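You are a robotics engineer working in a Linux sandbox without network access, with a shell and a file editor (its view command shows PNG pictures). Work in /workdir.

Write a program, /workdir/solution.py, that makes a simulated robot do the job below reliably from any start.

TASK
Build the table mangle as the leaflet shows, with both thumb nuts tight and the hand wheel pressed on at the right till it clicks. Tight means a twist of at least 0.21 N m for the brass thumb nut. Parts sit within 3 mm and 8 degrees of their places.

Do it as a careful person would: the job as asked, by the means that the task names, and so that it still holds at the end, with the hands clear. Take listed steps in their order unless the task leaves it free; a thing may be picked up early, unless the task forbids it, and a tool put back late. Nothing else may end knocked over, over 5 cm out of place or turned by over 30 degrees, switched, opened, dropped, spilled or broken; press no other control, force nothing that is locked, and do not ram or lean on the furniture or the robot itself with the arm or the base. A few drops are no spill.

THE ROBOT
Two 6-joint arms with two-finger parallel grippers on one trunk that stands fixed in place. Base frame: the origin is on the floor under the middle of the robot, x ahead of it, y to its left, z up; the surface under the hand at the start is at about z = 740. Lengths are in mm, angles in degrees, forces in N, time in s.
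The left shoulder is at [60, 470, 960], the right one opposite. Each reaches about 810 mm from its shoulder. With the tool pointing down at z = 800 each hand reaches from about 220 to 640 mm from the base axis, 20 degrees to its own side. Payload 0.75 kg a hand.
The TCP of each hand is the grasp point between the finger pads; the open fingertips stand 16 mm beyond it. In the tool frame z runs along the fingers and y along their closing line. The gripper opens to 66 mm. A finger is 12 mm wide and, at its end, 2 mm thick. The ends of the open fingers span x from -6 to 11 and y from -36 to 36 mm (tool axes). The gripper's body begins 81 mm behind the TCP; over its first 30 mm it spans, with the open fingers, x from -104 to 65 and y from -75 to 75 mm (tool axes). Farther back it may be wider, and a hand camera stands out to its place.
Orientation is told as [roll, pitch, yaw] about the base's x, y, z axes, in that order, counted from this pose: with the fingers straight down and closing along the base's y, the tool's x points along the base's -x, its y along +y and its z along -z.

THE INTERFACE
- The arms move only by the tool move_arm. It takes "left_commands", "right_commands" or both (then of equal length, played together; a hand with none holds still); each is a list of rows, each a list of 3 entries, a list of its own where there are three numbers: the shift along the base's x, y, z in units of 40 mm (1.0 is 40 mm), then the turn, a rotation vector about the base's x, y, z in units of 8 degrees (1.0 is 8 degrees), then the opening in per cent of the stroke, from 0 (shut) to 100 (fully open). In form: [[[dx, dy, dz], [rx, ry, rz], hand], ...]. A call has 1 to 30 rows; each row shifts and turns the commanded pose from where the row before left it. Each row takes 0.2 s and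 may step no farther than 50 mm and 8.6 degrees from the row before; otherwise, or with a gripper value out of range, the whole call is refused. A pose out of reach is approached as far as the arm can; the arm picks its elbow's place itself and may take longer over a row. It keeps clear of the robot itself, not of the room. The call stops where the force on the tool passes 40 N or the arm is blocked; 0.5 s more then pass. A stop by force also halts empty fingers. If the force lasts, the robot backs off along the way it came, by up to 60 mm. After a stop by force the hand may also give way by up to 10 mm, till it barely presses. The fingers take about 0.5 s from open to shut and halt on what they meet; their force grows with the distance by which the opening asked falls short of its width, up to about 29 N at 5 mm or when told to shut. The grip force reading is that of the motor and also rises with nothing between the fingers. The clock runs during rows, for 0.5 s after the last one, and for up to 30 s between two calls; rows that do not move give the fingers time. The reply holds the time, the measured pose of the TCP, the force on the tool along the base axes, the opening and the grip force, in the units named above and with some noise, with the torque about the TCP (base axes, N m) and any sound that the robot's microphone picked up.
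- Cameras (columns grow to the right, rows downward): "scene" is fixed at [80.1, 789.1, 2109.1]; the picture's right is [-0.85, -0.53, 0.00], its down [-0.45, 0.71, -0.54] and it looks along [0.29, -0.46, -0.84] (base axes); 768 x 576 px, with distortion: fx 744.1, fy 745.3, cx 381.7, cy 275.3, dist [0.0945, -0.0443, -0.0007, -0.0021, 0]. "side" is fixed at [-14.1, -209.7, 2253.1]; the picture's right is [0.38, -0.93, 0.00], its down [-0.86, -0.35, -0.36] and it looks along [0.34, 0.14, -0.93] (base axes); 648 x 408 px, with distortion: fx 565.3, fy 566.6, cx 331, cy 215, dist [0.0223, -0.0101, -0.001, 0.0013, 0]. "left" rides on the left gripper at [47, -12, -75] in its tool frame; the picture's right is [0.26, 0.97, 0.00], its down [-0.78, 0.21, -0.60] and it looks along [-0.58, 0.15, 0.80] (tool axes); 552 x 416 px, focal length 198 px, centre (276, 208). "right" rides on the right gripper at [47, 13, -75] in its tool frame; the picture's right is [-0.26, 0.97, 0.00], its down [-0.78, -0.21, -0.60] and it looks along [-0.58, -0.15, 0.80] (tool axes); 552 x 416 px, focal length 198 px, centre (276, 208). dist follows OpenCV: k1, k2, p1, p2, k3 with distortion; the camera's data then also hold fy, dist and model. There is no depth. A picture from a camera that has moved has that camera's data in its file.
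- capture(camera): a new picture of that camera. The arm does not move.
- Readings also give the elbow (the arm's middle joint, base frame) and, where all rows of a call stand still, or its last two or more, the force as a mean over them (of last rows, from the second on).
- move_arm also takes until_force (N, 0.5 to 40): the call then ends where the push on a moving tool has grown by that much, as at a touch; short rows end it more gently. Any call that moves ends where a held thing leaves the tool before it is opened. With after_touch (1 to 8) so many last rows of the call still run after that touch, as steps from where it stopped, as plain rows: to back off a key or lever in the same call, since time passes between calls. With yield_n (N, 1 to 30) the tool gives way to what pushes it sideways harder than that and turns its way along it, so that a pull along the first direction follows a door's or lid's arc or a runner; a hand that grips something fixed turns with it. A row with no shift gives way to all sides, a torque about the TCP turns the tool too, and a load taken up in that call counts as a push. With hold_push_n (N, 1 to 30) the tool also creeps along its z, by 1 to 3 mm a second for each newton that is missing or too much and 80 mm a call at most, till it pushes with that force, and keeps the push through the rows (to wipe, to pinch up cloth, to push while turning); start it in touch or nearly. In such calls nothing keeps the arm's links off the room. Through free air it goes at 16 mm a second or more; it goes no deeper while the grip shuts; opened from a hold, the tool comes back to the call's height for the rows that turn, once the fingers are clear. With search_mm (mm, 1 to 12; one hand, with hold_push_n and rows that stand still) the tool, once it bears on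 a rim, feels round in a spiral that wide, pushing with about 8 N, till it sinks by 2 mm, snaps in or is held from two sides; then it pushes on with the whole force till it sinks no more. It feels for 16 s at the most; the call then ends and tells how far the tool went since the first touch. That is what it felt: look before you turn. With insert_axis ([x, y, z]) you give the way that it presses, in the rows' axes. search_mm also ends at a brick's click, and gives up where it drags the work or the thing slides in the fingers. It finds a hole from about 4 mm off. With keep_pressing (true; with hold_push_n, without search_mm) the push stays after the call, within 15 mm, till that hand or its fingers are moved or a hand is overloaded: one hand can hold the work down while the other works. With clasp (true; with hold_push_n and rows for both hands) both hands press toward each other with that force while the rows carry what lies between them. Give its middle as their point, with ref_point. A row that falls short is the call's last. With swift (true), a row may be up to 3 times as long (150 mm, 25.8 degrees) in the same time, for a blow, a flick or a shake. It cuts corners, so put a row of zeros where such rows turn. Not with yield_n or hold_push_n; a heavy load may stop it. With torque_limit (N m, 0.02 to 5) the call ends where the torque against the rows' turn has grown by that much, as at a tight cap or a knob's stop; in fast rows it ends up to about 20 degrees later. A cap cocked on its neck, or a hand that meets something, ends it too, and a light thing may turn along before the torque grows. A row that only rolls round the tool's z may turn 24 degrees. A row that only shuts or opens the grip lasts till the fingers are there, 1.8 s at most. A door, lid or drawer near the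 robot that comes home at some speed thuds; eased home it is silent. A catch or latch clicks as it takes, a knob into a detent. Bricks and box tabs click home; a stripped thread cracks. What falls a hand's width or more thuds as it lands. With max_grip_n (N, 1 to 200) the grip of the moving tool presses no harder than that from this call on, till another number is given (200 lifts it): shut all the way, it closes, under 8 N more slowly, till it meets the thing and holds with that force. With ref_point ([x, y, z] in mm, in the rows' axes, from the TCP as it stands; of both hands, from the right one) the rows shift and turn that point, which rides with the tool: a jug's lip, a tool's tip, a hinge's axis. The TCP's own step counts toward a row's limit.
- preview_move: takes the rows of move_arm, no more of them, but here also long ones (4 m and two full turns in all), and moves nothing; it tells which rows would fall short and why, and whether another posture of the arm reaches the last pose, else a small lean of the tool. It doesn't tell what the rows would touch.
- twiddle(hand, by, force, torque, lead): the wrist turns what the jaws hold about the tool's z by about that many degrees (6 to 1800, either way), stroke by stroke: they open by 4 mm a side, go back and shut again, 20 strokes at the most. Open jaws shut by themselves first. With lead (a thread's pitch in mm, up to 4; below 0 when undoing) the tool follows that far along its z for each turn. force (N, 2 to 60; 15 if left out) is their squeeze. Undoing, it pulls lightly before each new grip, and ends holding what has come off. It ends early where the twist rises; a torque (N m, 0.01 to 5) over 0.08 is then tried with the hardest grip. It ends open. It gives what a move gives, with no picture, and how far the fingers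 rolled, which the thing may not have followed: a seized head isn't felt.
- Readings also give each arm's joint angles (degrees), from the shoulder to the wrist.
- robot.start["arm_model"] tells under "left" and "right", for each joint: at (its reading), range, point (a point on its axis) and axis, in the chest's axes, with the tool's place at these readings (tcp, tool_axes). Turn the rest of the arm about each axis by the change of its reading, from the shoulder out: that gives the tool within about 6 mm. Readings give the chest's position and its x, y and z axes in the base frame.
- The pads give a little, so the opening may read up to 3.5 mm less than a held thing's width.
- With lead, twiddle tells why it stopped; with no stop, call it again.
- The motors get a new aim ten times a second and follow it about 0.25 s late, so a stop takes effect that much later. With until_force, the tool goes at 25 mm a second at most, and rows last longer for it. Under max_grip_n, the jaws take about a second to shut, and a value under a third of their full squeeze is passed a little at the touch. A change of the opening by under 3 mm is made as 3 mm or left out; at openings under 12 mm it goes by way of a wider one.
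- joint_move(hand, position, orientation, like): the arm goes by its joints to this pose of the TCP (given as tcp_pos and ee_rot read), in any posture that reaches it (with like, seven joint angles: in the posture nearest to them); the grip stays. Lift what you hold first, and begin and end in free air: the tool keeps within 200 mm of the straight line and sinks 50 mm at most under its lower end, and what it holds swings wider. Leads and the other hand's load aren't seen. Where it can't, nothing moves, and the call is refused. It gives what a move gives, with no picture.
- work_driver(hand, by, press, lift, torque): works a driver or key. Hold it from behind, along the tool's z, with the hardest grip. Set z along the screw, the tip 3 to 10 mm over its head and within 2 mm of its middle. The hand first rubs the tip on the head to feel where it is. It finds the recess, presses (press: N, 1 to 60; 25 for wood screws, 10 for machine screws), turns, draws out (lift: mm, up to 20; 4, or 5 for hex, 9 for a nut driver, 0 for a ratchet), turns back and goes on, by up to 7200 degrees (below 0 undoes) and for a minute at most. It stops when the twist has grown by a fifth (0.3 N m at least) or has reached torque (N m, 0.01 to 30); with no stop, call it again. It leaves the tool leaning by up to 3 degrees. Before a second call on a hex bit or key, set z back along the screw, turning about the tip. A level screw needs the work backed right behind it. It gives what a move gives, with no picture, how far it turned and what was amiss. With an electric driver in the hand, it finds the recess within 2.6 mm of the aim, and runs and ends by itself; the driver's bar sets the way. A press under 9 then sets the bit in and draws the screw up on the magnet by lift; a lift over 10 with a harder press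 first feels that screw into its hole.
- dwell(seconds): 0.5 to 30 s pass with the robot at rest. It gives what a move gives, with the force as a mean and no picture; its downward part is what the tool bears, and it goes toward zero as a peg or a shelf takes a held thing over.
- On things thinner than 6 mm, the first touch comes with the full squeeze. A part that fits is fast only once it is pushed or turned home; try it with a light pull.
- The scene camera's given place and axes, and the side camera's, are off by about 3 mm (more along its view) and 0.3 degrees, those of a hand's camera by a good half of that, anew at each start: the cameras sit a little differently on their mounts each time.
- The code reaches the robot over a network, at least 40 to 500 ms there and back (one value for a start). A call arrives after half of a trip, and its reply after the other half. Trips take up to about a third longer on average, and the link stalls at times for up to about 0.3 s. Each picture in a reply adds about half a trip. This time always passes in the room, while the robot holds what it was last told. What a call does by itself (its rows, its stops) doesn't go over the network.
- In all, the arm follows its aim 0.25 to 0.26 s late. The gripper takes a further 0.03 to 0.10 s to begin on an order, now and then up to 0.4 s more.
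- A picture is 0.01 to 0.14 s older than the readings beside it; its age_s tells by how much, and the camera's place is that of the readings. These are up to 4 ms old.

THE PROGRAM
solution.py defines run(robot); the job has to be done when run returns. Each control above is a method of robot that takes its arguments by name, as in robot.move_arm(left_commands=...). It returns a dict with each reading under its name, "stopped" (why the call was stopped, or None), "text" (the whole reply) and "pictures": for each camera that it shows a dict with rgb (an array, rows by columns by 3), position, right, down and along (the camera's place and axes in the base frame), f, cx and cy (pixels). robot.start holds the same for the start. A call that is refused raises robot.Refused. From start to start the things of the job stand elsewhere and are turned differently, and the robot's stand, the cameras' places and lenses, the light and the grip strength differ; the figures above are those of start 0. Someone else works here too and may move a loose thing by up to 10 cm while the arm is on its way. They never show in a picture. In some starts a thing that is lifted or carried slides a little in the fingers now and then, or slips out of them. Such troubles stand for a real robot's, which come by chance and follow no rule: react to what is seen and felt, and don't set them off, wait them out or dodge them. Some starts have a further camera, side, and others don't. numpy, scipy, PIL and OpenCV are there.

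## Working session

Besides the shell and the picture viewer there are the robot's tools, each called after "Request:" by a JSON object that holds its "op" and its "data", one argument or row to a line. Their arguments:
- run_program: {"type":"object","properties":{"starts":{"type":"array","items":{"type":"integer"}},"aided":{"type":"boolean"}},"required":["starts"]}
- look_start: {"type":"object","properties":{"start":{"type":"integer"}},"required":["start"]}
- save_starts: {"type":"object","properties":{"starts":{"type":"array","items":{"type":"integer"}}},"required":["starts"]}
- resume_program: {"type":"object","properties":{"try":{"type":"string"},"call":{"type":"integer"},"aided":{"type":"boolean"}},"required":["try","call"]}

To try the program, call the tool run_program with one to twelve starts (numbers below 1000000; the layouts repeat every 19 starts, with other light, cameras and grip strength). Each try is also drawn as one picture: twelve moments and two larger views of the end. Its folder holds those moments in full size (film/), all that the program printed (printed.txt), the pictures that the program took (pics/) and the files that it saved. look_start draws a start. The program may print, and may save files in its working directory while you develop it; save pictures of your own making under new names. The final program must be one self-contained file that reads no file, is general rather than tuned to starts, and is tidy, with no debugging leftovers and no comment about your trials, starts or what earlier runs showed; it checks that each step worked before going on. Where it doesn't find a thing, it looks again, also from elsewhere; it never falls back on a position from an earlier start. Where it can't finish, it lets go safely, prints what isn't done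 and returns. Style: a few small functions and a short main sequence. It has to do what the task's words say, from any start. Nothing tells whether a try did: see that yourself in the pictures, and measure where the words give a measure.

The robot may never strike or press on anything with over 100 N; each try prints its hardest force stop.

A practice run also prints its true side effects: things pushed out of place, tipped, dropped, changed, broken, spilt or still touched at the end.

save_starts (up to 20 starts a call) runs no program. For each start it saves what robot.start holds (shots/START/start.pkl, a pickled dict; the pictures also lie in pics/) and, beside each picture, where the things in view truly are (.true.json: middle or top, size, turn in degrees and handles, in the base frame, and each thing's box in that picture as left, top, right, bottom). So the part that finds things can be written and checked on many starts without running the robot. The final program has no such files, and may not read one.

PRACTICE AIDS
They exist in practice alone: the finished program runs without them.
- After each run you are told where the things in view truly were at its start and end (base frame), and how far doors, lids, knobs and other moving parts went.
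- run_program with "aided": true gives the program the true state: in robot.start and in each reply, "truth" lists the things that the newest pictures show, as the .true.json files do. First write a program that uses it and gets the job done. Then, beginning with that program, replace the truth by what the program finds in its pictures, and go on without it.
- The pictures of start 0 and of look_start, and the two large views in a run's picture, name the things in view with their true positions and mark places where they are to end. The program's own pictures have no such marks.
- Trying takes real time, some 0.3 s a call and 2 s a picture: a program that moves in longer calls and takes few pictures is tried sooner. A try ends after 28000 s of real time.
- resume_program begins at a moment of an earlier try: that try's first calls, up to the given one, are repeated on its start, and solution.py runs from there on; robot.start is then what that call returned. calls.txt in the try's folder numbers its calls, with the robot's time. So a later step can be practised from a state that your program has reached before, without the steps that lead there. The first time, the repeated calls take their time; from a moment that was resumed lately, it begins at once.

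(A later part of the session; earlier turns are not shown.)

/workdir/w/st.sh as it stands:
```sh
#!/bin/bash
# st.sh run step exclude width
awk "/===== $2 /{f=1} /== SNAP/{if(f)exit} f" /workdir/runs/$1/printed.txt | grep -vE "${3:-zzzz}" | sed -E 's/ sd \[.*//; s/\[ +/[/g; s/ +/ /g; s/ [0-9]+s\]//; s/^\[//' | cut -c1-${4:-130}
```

View /tmp/a.jpg

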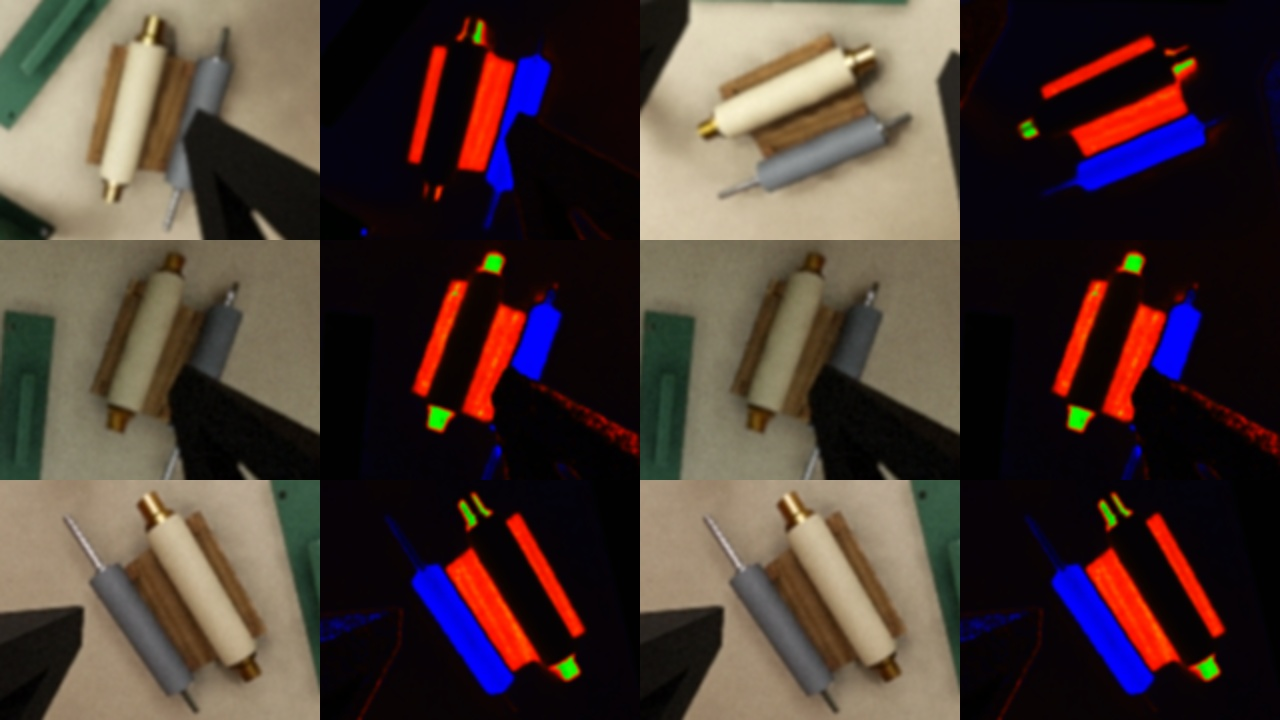

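```bash
cd /workdir; w/st.sh 054_start79 11 'frame  |settle|glide|approach|slide |nudge|turn|twist' 130 | sed -n '/824 EVENT/,$p' | head -40; w/st.sh 054_start83 0 'settle|glide|search|approach' 140 | head -90
```

```text
824 EVENT None stopped in row 4 (left hand): the held thing left the tool; the commanded pose is now the measured one
the left arm was stopped in row 4 (left hand): the held thing left the tool; the commanded pose is now the measured one
the thumb nut slipped out of the fingers
835 search thumb nut [0.75] 0.59 [404.2 26.8 740.1 0. -0. 12.6]
839 search thumb nut [0.72] 0.5 [403.4 26.1 740.1 -0.2 -0. 88.7]
839 search thumb nut [0.78, 0.76, 0.74, 0.72] 0.52 [411.6 27.3 745.9 -0. 48.3 -172.9]
839 search thumb nut [0.7, 0.7, 0.7, 0.68] 0.45 [392.9 33.3 753.4 -174.6 90. 148.1]
839 search thumb nut [0.63, 0.63, 0.63, 0.63] 0.36 [406.8 26.8 757.2 180. -0. -164. ]
839 flat thumb nut right 0.49 86 [2.4 -0.6 -1.9 0. -0. -1.2]
839 propped thumb nut right 0.79 192 [0.1 -0. 0.1 -0.1 0.1 -0.2]
839 merits 39 108 165 [399.6 26.4 751.6] [399.3 25.7 753.1]
842 search thumb nut [0.75] 0.57 [403.9 26.6 740.1 -0. 0.1 -108.2]
842 search thumb nut [0.81, 0.78, 0.74, 0.74] 0.62 [411.7 29.4 745.9 -0. 48.4 -163.2]
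842 search thumb nut [1.01, 0.82, 0.78, 0.72] 0.78 [390.4 25.4 753.4 3.3 89.8 8.6]
842 search thumb nut [0.71, 0.71, 0.71, 0.71] 0.54 [404.3 27.4 757.2 -179.9 0.1 -58.5]
846 search thumb nut [0.68] 0.51 [404.2 28. 740.1 -0. -0. -107. ]
846 search thumb nut [0.75, 0.71, 0.7, 0.69] 0.57 [403.2 36.8 745.9 -0. 48.2 -85.7]
846 search thumb nut [0.91, 0.73, 0.73, 0.7] 0.68 [390.4 25.7 753.4 91.9 90. 97.4]
846 search thumb nut [0.63, 0.63, 0.63, 0.63] 0.46 [404.1 27.8 757.2 180. 0. -60.1]
850 search thumb nut [0.62] 0.48 [403.7 28.3 740.1 0. -0. -117. ]
850 search thumb nut [0.67, 0.62, 0.61, 0.61] 0.51 [398.4 32.3 745.9 0. 48.3 -32.7]
850 search thumb nut [0.8, 0.74, 0.66, 0.61] 0.6 [391.4 25.5 753.4 179.8 89.9 -172.5]
850 search thumb nut [0.64, 0.64, 0.64, 0.64] 0.5 [407.5 30. 757.2 -180. -0. 16.6]
857 search thumb nut [0.55] 0.42 [404.2 27.8 740.1 -0. 0. 45.8]
857 search thumb nut [0.69, 0.66, 0.65, 0.54] 0.53 [399.7 21.5 745.9 0. 48.3 50.1]
857 search thumb nut [0.92, 0.77, 0.6, 0.58] 0.73 [391.9 25.7 753.4 175.5 89.8 -177.4]
857 search thumb nut [0.6, 0.6, 0.6, 0.6] 0.46 [403.9 23.7 757.2 180. -0. 121.3]
861 search thumb nut [0.55] 0.42 [404.2 27.8 740.1 -0. 0. 45.8]
861 search thumb nut [0.69, 0.66, 0.65, 0.54] 0.53 [399.7 21.5 745.9 0. 48.3 50.1]
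861 search thumb nut [0.92, 0.77, 0.6, 0.58] 0.73 [391.9 25.7 753.4 175.5 89.8 -177.4]
861 search thumb nut [0.6, 0.6, 0.6, 0.6] 0.46 [403.9 23.7 757.2 180. -0. 121.3]
864 search thumb nut [] [] []
864 search thumb nut [] [] []
864 search thumb nut [] [] []
864 search thumb nut [] [] []
the thumb nut was not found
868 search thumb nut [0.61] 0.48 [406.4 28. 740.1 -0. -0. 104.9]
870 search thumb nut [0.7] 0.57 [405. 27.1 740.1 0. 0. -62.5]
870 search thumb nut [0.68, 0.68, 0.64, 0.62] 0.53 [399.8 20.2 745.9 0. 48.2 50. ]
870 search thumb nut [0.99, 0.73, 0.67, 0.65] 0.8 [390.7 25.5 753.4 176.2 89.8 -175.7]
91 ===== 0 drip pan 0
91 take:r c1.2 w1 t54 az96v L28 z0
100 loose drip pan right 0.59 231 [-0.5 2.6 -0. -0. -0.1 0.4]
102 loose drip pan right 0.53 186 [0.3 -0.7 0.4 0. -0. 0.2]
105 width 2.1 1.2 33.1 [0.8 -0. -1.2 -0. -0. 0.1]
106 held drip pan right 0.51 101 [-0.1 -0.3 0. 0.9 0. 0.1]
110 held drip pan right 0.46 60 [-0. -0.1 0. -0.3 -0. 0. ]
110 pass:r c1.4 w1 t84 az26v L40 z282 >pass:l c0.4 w1 t37 az-20v L46 z282
115 held drip pan right 0.55 72 [-0.1 -0.1 0.1 -0.4 -0.2 0. ]
120 loose drip pan left 0.47 128 [-1.9 -1.1 -2.5 0.9 1.4 0.4]
123 loose drip pan left 0.42 103 [0.2 0. -0.1 -0.1 -0.1 -0.1]
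125 width 2.1 1.2 33.0 [0.7 -0.2 0.3 -0.2 -0.2 -0.1]
126 held drip pan left 0.48 49 [-0. -0.4 0. -0.5 -0. -0.1]
137 held drip pan left 0.59 41 [-0. -0. 0. -0.2 0. 0.2]
137 put:l c2.7 w1 t17 az-19^ L14 z20
144 held drip pan left 0.47 33 [0. 0.2 -0.1 0.2 -0. 0.3]
144 frame left 0.68 26 [-0.2 0.2 -0.2 -0. -0.1 -0.1]
146 held drip pan left 0.16 11 [0. 0.1 0. -0. -0. 0.1]
146 frame left 0.45 75 [0.5 -0.1 0.1 0. 0.1 -0.1]
163 slide 8.2 6.5 [-9.9 -6.9 8.2 2.6 0.1 -7.1] [-0.9 1.2 4.6]
164 slide 8.3 4.5 [-8.7 -7.4 8.3 2.4 -0.1 -7.2] [-0.8 0.4 8.2]
165 poke
166 slide 5.1 2.0 [-2.9 0.5 -5.1 0.6 0.6 -0.8] [2.3 -0.7 -3.1]
167 slide 5.1 0.0 [-3.1 0.6 -5.1 0.6 0.6 -0.8] [0.1 0.1 -2.8]
168 slide 4.9 -2.0 [-3.4 0.7 -4.9 0.9 0.5 -1.1] [-0.4 0.5 -3. ]
169 slide 4.6 -4.0 [-5.1 0.7 -4.6 1.3 0.8 -1.5] [1.6 0.4 -4.7]
171 held drip pan left 0.11 8 [-0. -0.1 0. -0. 0. -0.2]
171 frame left 0.49 56 [-0.1 -0. 0.3 -0. -0.1 -0.1]
188 slide 9.9 7.7 [-2.1 0.4 9.9 2.5 -0.5 -6.6] [1.2 0.4 1.5]
189 slide 9.9 5.7 [-1.8 0.4 9.9 2.5 -0.6 -6.7] [-1.3 2. 6.3]
190 poke
191 slide 4.9 1.9 [-2.6 0.5 -4.9 0.5 0.5 -0.8] [3.1 -2.6 -3. ]
192 slide 4.5 -0.1 [-3.6 0.6 -4.5 0.9 0.6 -1.2] [0.5 -0.8 -4.9]
194 held drip pan left 0.14 10 [-0. 0.1 0. -0. -0. 0.1]
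194 frame left 0.58 66 [-0. -0.1 0.1 0. -0. -0.1]
211 slide 9.7 8.0 [-2.2 3.7 9.7 3.1 -0.3 -6.5] [-0.9 0.4 2.8]
212 slide 9.7 6.0 [-0.7 3. 9.7 2.9 -0.6 -6.6] [-0.3 0.4 4.5]
213 poke
214 slide 4.2 1.8 [-2.2 0.3 -4.2 0.4 0.5 -0.6] [3.3 -2. -1.4]
215 slide 4.2 -0.2 [-3.1 0. -4.2 0.6 0.6 -1. ] [2.7 -0.6 -4.6]
217 held drip pan left 0.16 11 [0. 0. -0. -0.1 -0. 0. ]
217 frame left 0.48 51 [0.1 -0. -0. 0. -0. -0. ]
234 slide 10.1 8.2 [0.9 7.8 10.1 3.2 -0.3 -6.3] [-0.6 0.7 4.1]
235 slide 10.1 6.2 [1.6 7.8 10.1 3.2 -0.4 -6.2] [-0.4 0.8 4.9]
236 poke
237 slide 4.0 1.8 [-3.1 0.2 -4. 0.7 0.5 -1.2] [3.4 -2.6 -5.6]
238 slide 4.0 -0.2 [-3.5 0.1 -4. 0.8 0.5 -1.3] [0.1 -0.7 -6.1]
240 held drip pan left 0.22 15 [0.3 0. 4.6 0.1 -17.1 0.6]
240 frame left 0.59 65 [0.3 0.4 0.5 -0.1 0. 0.1]
the drip pan has shifted in the fingers
241 put:l c0.6 w1 t23 az51^ L27 z0
248 held drip pan left 0.26 18 [-0. -0. 0. -0.1 0. -0.1]
250 lay [2.5 4.1 -1.2 0.3 -0.3 -0.1]
265 flat drip pan left 0.30 158 [0. 5.4 -1.9 -0. -0. 18.9]
265 propped drip pan left 0.34 156 [0.5 1. -0.7 0.1 0.9 0.9]
265 merits -78 -65 517 [743.9 338. 780. ] [752.3 338. 788.7]
270 flat drip pan left 0.24 163 [2.6 9.3 0.1 -0.2 -0. 19.1]
270 propped drip pan left 0.29 204 [0.3 0. -0.2 0.1 0.3 -0. ]
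270 merits -165 -140 683 [763.5 328.4 780. ] [766.5 330. 787. ]
279 flat drip pan right 0.38 179 [7.6 -8.3 -0.4 0. 0. -0.1]
279 propped drip pan right 0.31 123 [0.6 -0.1 0. -0. 0.4 -0.1]
279 merits 41 16 464 [700.7 -128.3 769. ] [698.5 -125.6 766.1]
no way to bring the drip pan to its place
292 flat drip pan right 0.13 105 [0.9 0.4 -0.5 0. -0.1 -21.1]
292 propped drip pan right 0.17 112 [-0. -1.1 0.1 -0.3 0.1 -0. ]
292 merits 57 75 784 [352. -468.6 752.1] [344.3 -471.4 760.9]
298 flat drip pan right 0.18 55 [-1.3 -2.8 0.3 0. -0. 0.5]
298 propped drip pan right 0.26 178 [-0.2 0.4 -0.5 -0.1 -0.3 -0.6]
298 merits -78 -3 296 [708.2 -178.2 769. ] [700.3 -173.5 779.1]
302 flat drip pan right 0.37 158 [-13.8 -3.6 -0.4 -0.1 0.5 -14. ]
302 propped drip pan right 0.42 185 [0. 0. -0. -0. 0. 0.]
302 merits 157 166 422 [314. -507.5 769.1] [316. -507.5 770.8]
315 flat drip pan right 0.45 191 [2.3 -19.2 0.1 -0. 0.2 15.3]
315 propped drip pan right 0.44 322 [-1.3 -0.7 0.4 -0.3 -0.4 0.6]
315 merits 136 302 418 [546.3 -557.8 769. ] [434.9 -535.2 763.6]
no way to bring the drip pan to its place
328 flat drip pan right 0.46 232 [8.5 2.9 0.6 0.3 0. 15.2]
328 propped drip pan right 0.34 227 [-0.2 0.4 -0.1 -0.1 0.3 -0.6]
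328 merits 51 87 494 [719.4 -140.9 769.1] [724.1 -140.3 771.3]
no way to bring the drip pan to its place
345 flat drip pan right 0.09 34 [-6.2 12.2 -1. 0.1 -0. -3.2]
345 propped drip pan right 0.26 224 [0.4 -0.5 -0.4 0.1 0.6 0.2]
345 merits 19 56 367 [426.2 -518.9 769. ] [439.3 -555.7 764.4]
350 flat drip pan right 0.14 35 [-3.6 2.3 0.5 0. 0. 12.2]
350 propped drip pan right 0.28 206 [0.4 -0.1 0.4 -0.1 -0.7 0.4]
350 merits -3 120 237 [376.6 -194.3 769. ] [377.9 -196. 774.3]
357 flat drip pan right 0.45 107 [-7.5 -4.8 -0.8 -0.1 -0.1 1.8]
357 propped drip pan right 0.39 216 [-0.3 0. 0.2 -0.1 -0.1 -0.3]
357 merits 46 132 229 [717.3 -151.2 769. ] [725.4 -140.9 770.3]
no way to bring the drip pan to its place
```

View /workdir/runs/054_start83/sheet_0.jpg

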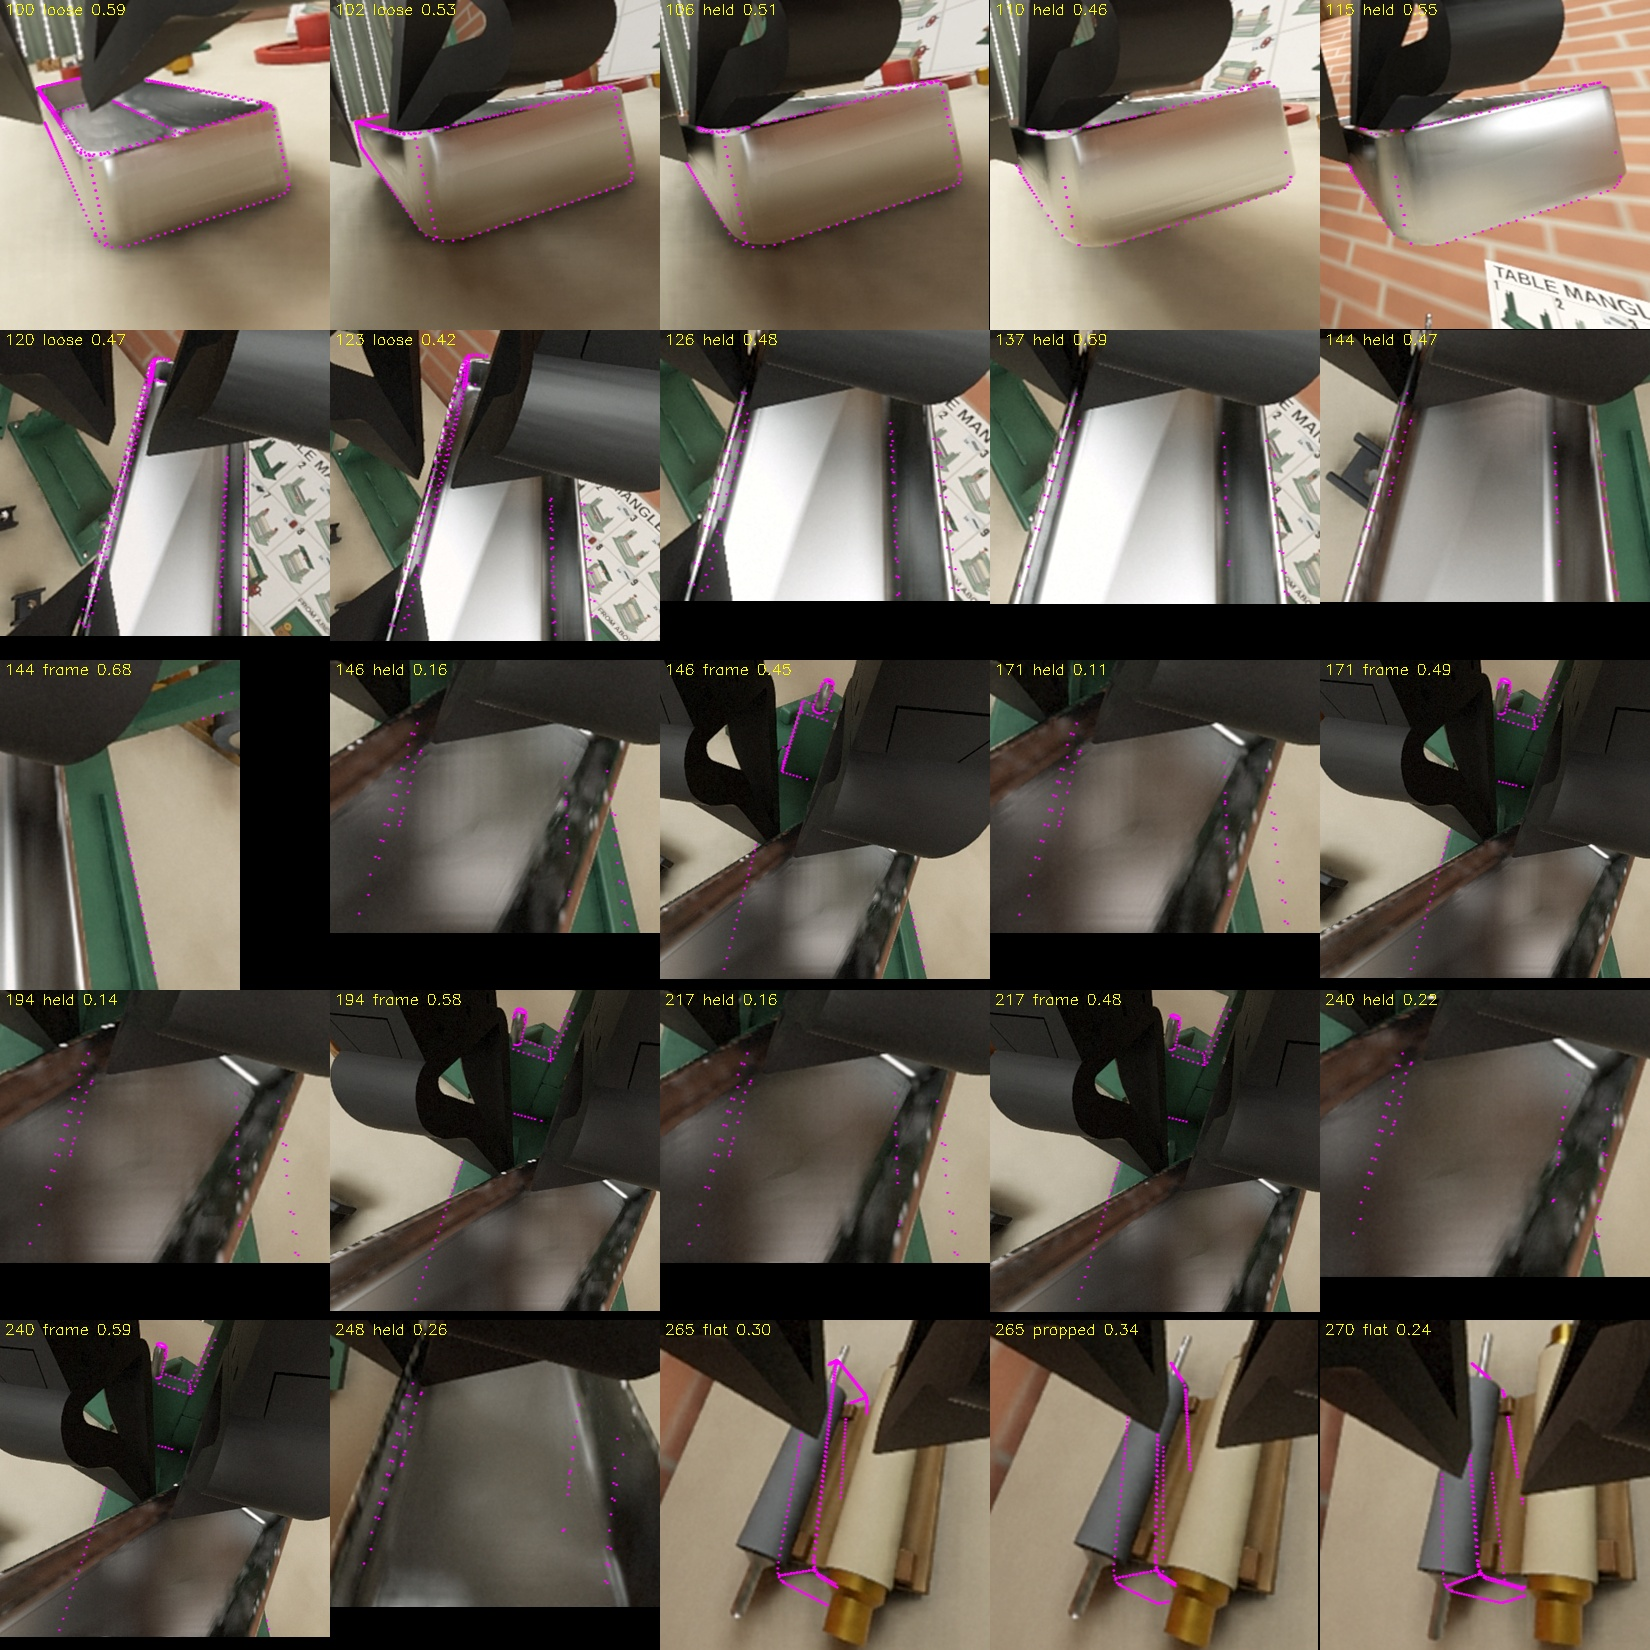

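```bash
cd /workdir; w/st.sh 054_start83 0 'zzz' 140 | grep -E "approach" | head -8; for s in 76 78 79 80 84 85 86 87; do echo $s; w/st.sh 054_start$s 0 'zzz' 140 | grep -E "approach|slide|misfit|seat" | tail -4; done
```

```text
150 approach [-11.1 -8. -2.4 2.8 0.2 -7.1] [0. 0. 0.]
154 approach [-8.9 -5.3 -1.8 2.6 0.3 -7.1] [3. 3. 1.7]
158 approach [-5.3 -2.8 -1.2 2.3 0.2 -6.9] [6. 5.1 2.4]
162 approach [-3. -0.6 -0.6 2.6 0.3 -7. ] [7.6 6. 2.8]
175 approach [-4.2 0.9 -1.1 2.8 0. -6.3] [0. 0. 0.]
179 approach [-1.6 0.3 -1. 3. -0.1 -6.3] [2.9 -0.7 0.8]
183 approach [-1.3 0.2 -0.8 3. 0.1 -6.6] [3.6 -0.8 1.2]
187 approach [-0.8 0.3 -0.8 2.9 0.1 -6.4] [3.9 -0.8 1.4]
76
176 slide -0.2 -1.0 [0.3 -0.7 -0.2 -0.4 0.1 0.1] [4.9 -2.4 2.4]
177 misfit [1.4 1.6]
181 seat drip pan left 0.57 66 [0.4 -0. -4.9 -0.3 -1.2 1. ]
185 seat drip pan left 0.64 290 [-0.4 -0.3 -1.8 0.5 0.6 -0.1]
78
165 slide 0.7 -2.5 [1.1 -1.3 0.7 -0. -0.3 -0.4] [-2.1 -0.2 1.1]
166 slide -0.4 -4.5 [1.3 -1.5 -0.4 -0.1 -0.4 -0.4] [3.4 -3.5 1.8]
167 misfit [2.1 0.7]
171 seat drip pan left 0.64 89 [0.4 -0. -3.4 -0.5 -0.6 0.4]
79
166 slide 0.3 -2.6 [2.6 -1.4 0.3 -0.2 -0.6 -0.4] [3.6 -3.3 6.1]
167 misfit [3.3 0.3]
171 seat drip pan left 0.49 67 [-0.2 -0. -3.6 -0.4 -1.4 0.9]
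176 seat drip pan left 0.58 288 [0.7 0.1 -1.5 -0.2 -0.7 -0. ]
80
171 slide 3.9 3.3 [0.1 -0.8 3.9 -0.2 -0.2 -0.2] [0.9 -2. 0. ]
172 slide 0.6 1.3 [-0.9 0.4 0.6 0.1 0.2 -0. ] [1.5 -1.4 0.6]
173 misfit [3.3 3.3]
177 seat drip pan left 0.53 64 [-0.7 -0. -3. 0.2 1. 0.9]
84
163 slide 4.4 2.5 [-0.6 -1.2 4.4 -0.1 0. 0. ] [3.2 -2.6 0.8]
164 slide -0.0 0.5 [0.3 -0.5 -0. 0. -0.3 0.1] [4.6 -3.1 1.5]
165 misfit [1.3 1.5]
169 seat drip pan left 0.55 192 [-1.1 0.9 -1.8 0. 0.8 -0. ]
85
208 slide 1.9 3.0 [-0.9 0.7 1.9 -0. 0.2 0.1] [3.7 -1.8 1.3]
209 slide 0.0 1.0 [-0.1 0.3 0. -0. 0. 0.1] [2.5 -0.9 0.1]
210 misfit [0.9 0.3]
214 seat drip pan left 0.77 123 [-0.2 -0.2 -2.8 0. 0.4 0.1]
86
180 slide 1.3 0.9 [0.9 -0.7 1.3 0. -0.1 -0.1] [6.4 -5. -1.9]
181 slide -1.8 -1.1 [-0.7 -1.6 -1.8 -0.3 0.2 -0.1] [3.3 -3.3 1.6]
182 misfit [2. 2.2]
186 seat drip pan left 0.68 103 [-1.2 -0. -2.3 0. 1.7 0.6]
87
149 slide 0.8 -0.3 [0.5 -0.3 0.8 -0.1 -0. -0. ] [6. -4. 2.7]
150 slide -0.1 -2.3 [0.9 0.4 -0.1 -0. -0.2 0. ] [5.1 -3.5 3. ]
151 misfit [1.3 0.3]
155 seat drip pan left 0.70 83 [-0.4 -0. -3.1 -0.4 0.6 0.1]
```

```bash
cd /workdir && wc -l src/*.py && cat src/j_find.py
```

```text
    76 src/a_geo.py
    71 src/b_kin.py
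   121 src/c_shape.py
    63 src/d_models.py
   293 src/e_vision.py
   175 src/f_arm.py
   128 src/g_parts.py
   246 src/h_cell.py
   202 src/i_plan.py
   141 src/j_find.py
   356 src/k_hand.py
    98 src/l_fasten.py
    63 src/l_rest.py
    53 src/m_job.py
  2086 total
# ---------------------------------------------------------------- finding the parts

ROUGHLY_LYING, LYING = np.array([5, 5, 1.5, 0.4, 0.4, 8]), np.array([2.5, 2.5, 1.5, 0.4, 0.4, 4])


def fit_lying(part, pose, views, others, doubt):
    """Fits a part that lies on the table, also turned in the ways that look much alike."""
    body = Body(part.shape, pose)
    fit = best_fit(body, views, others, doubt, shift(*body.middle()))
    if len(part.look_alikes) > 1:
        bodies = [Body(part.shape, fit.pose @ T) for T in part.look_alikes]
        body = max(bodies, key=lambda body: sum(evidence(body, view, others) for view in views))
        fit = Fit(body, views, others, ROUGHLY_LYING, shift(*body.middle()), (3, 3, 2, 2))
    return fit


def depths(points, bodies):
    """How deep each point lies within the bodies."""
    return -np.min([body.shape.gap(carry(inv(body.pose), points), 0) for body in bodies], axis=0)


def overlaps(body, others):
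    """Whether the body takes up the place of others; a large one may lie partly on top of them."""
    deep, twins = depths(carry(body.pose, body.shape.skin(5)), others), [o for o in others if o.shape is body.shape]
    return (((deep > 0).mean() > 0.25 if body.shape.radius > 40 else deep.max() > 3)
            or any(norm(twin.middle() - body.middle()) < 18 for twin in twins))


def search(cell, part, views, rest, places):
    """Fits of the part, lying so, at those of the places where the views show its colour best; with merits, best first."""
    others, fits = cell.things() + [Body(LEAFLET_ZONE, cell.frame.pose)], []
    found = [(colour, pose, view) for view in views for colour, pose in spot(view, part.shape, rest, places, others)]
    found.sort(key=lambda item: -item[0])
    yaws = (0, 90, 180, 270) if rest[2, 2] < 0.99 else (0, 90) if part.shape in (BEARING, BLOCK) else (0,)
    for colour, pose, view in found[:6]:
        if colour > found[0][0] - 0.25 and all(norm(pose[:3, 3] - fit.pose[:3, 3]) > 6 for _, fit in fits):
            near = [v for v in views if v is view or v.shows(carry(pose, part.shape.skin(10)), others).mean() > 0.6]
            for yaw in yaws:
                fit = fit_lying(part, pose @ inv(rest) @ turn(Z, yaw) @ rest, near, cell.things(), ROUGHLY_LYING)
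                fit.pose[2, 3] = pose[2, 3]
                fits.append(((fit.score + 0.3 * colour) / part.clearness, fit))
    fits = sorted([(merit, fit) for merit, fit in fits if not overlaps(fit.body, cell.things())], key=lambda pair: -pair[0])
    cell.note('search', part, fits)
    return fits


def table_places(cell, part):
    step = max(3, part.shape.radius / 14)
    x, y = np.meshgrid(np.arange(336, 900, step), np.arange(-540, 740, step))
    return np.dstack([x, y, np.full(x.shape, cell.table.pose[2, 3])])


def landing_places(cell, part):
    """Places on the table, and on the flat things that lie on it."""
    places = table_places(cell, part)
    covered = depths(places.reshape(-1, 3) + [0, 0, 6], cell.things()).reshape(places.shape[:2]) > 0
    return places + np.multiply.outer(covered, [0, 0, 11])


def arm_for(cell, y):
    """The arm that is nearer to y, with the other one out of its way."""
    arm = cell.arms['left' if y > 30 else 'right']
    cell.park(cell.other(arm))
    return arm


def rest_under(cell, roller):
    """The pose of the rest, which holds both rollers side by side."""
    axis, middle = roller.pose[:3, 1], roller.pose[:3, 3]
    pose = shift(*middle[:2], cell.table.pose[2, 3]) @ turn(Z, np.degrees(np.arctan2(-axis[0], axis[1])))
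    return pose @ shift(-42.2 * np.sign(pose[0, 0]))


def find_parts(cell):
    """Takes stock of the table; looks again from elsewhere for what is missing."""
    views = []
    for tour in ((-250, -50, 150, 400), (480, 280, 0, -170), (-320, -100, 100, 340)):
        views += [cell.overview(arm_for(cell, y), y) for y in tour]
        for part in [part for part in cell.parts if part.pose is None]:
            fits = search(cell, part, views, part.rests[0], table_places(cell, part))
            if fits and fits[0][0] > 0.68:
                part.pose = fits[0][1].pose
                if part.shape is GREY_ROLLER:
                    cell.rest.pose = cell.rest_home = rest_under(cell, part)
        if all(part.pose is not None for part in cell.parts):
            cell.unseen = [Body(LEAFLET_ZONE, cell.frame.pose)]
            return
    raise Trouble('not found: ' + ', '.join(part.name for part in cell.parts if part.pose is None))


def fit_propped(cell, body, views):
    """Fits a part that lies about where the body does, but may be raised and tilted by things under it."""
    size = np.ptp(body.shape.corners, axis=0)
    doubt = np.r_[7, 7, 7, np.degrees(np.arctan2(15, np.sqrt(size @ size - size ** 2)))]
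    for scale, lift in ((1, 5), (0.6, 0), (0.3, 0)):
        body = Body(body.shape, shift(z=lift) @ body.pose)
        fit = best_fit(body, views, cell.things(), scale * doubt, body.pose @ shift(*body.shape.corners.mean(0)), (5, 3, 2, 2))
        body = fit.body
    return fit


def inspect(cell, part, guess):
    """Looks from near by whether the part lies about where the guess does, in any way; if so, takes that for its pose."""
    arm, points = arm_for(cell, guess.middle()[1]), carry(guess.pose, part.shape.skin(10))
    views = [cell.go_look(arm, points, part.shape.radius + np.array([110, 190]), steepest=a, flattest=b)
             for a, b in ((85, 55), (45, 25))]

    def merit(fit):
        return sum(evidence(fit.body, view, cell.things()) for view in views)

    places = landing_places(cell, part)
    places = places[None, norm((places - guess.middle())[..., :2], axis=2) < 15 + part.shape.radius]
    found = [[fit for _, fit in search(cell, part, views, rest, places)] for rest in part.rests]
    if flat := [max(fits, key=merit) for fits in found if fits]:
        best, propped = max(flat, key=merit), max((fit_propped(cell, fit.body, views) for fit in flat), key=merit)
        cell.note('flat', part, views[1], best)
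        cell.note('propped', part, views[1], propped)
        cell.note('merits', round(merit(best)), round(merit(propped)), best.expected, best.body.middle(), propped.body.middle())
        raised = (propped.body.middle() - best.body.middle())[2] > 3.5
        if raised and merit(propped) > merit(best) + 0.08 * best.expected and not overlaps(propped.body, cell.things()):
            best = propped
        if best.score > 0.5 * part.clearness and best.expected > 100:
            part.pose = best.pose


def find_again(cell, part):
    """Looks for a part that has gone, first around where it was last seen."""
    views, tried = [], []
    for offset in (0, -90, 90, -200, 200, -400, 400):
        y = int(np.clip(part.last_seen[1] + offset, -330, 480))
        views.append(cell.overview(arm_for(cell, y), y))
        rests, places = part.rests[:1 if len(views) < 2 else None], landing_places(cell, part)
        found = [pair for rest in rests for pair in search(cell, part, views[-2:], rest, places)]
        for merit, fit in sorted(found, key=lambda pair: -pair[0]):
            if merit > max(0.7 - 0.07 * len(views), 0.45) and all(norm(fit.body.middle() - place) > 20 for place in tried):
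                tried.append(fit.body.middle())
                with contextlib.suppress(NoWay):
                    inspect(cell, part, fit.body)
                if part.pose is not None:
                    return
    raise Trouble(f'the {part.name} was not found')
```

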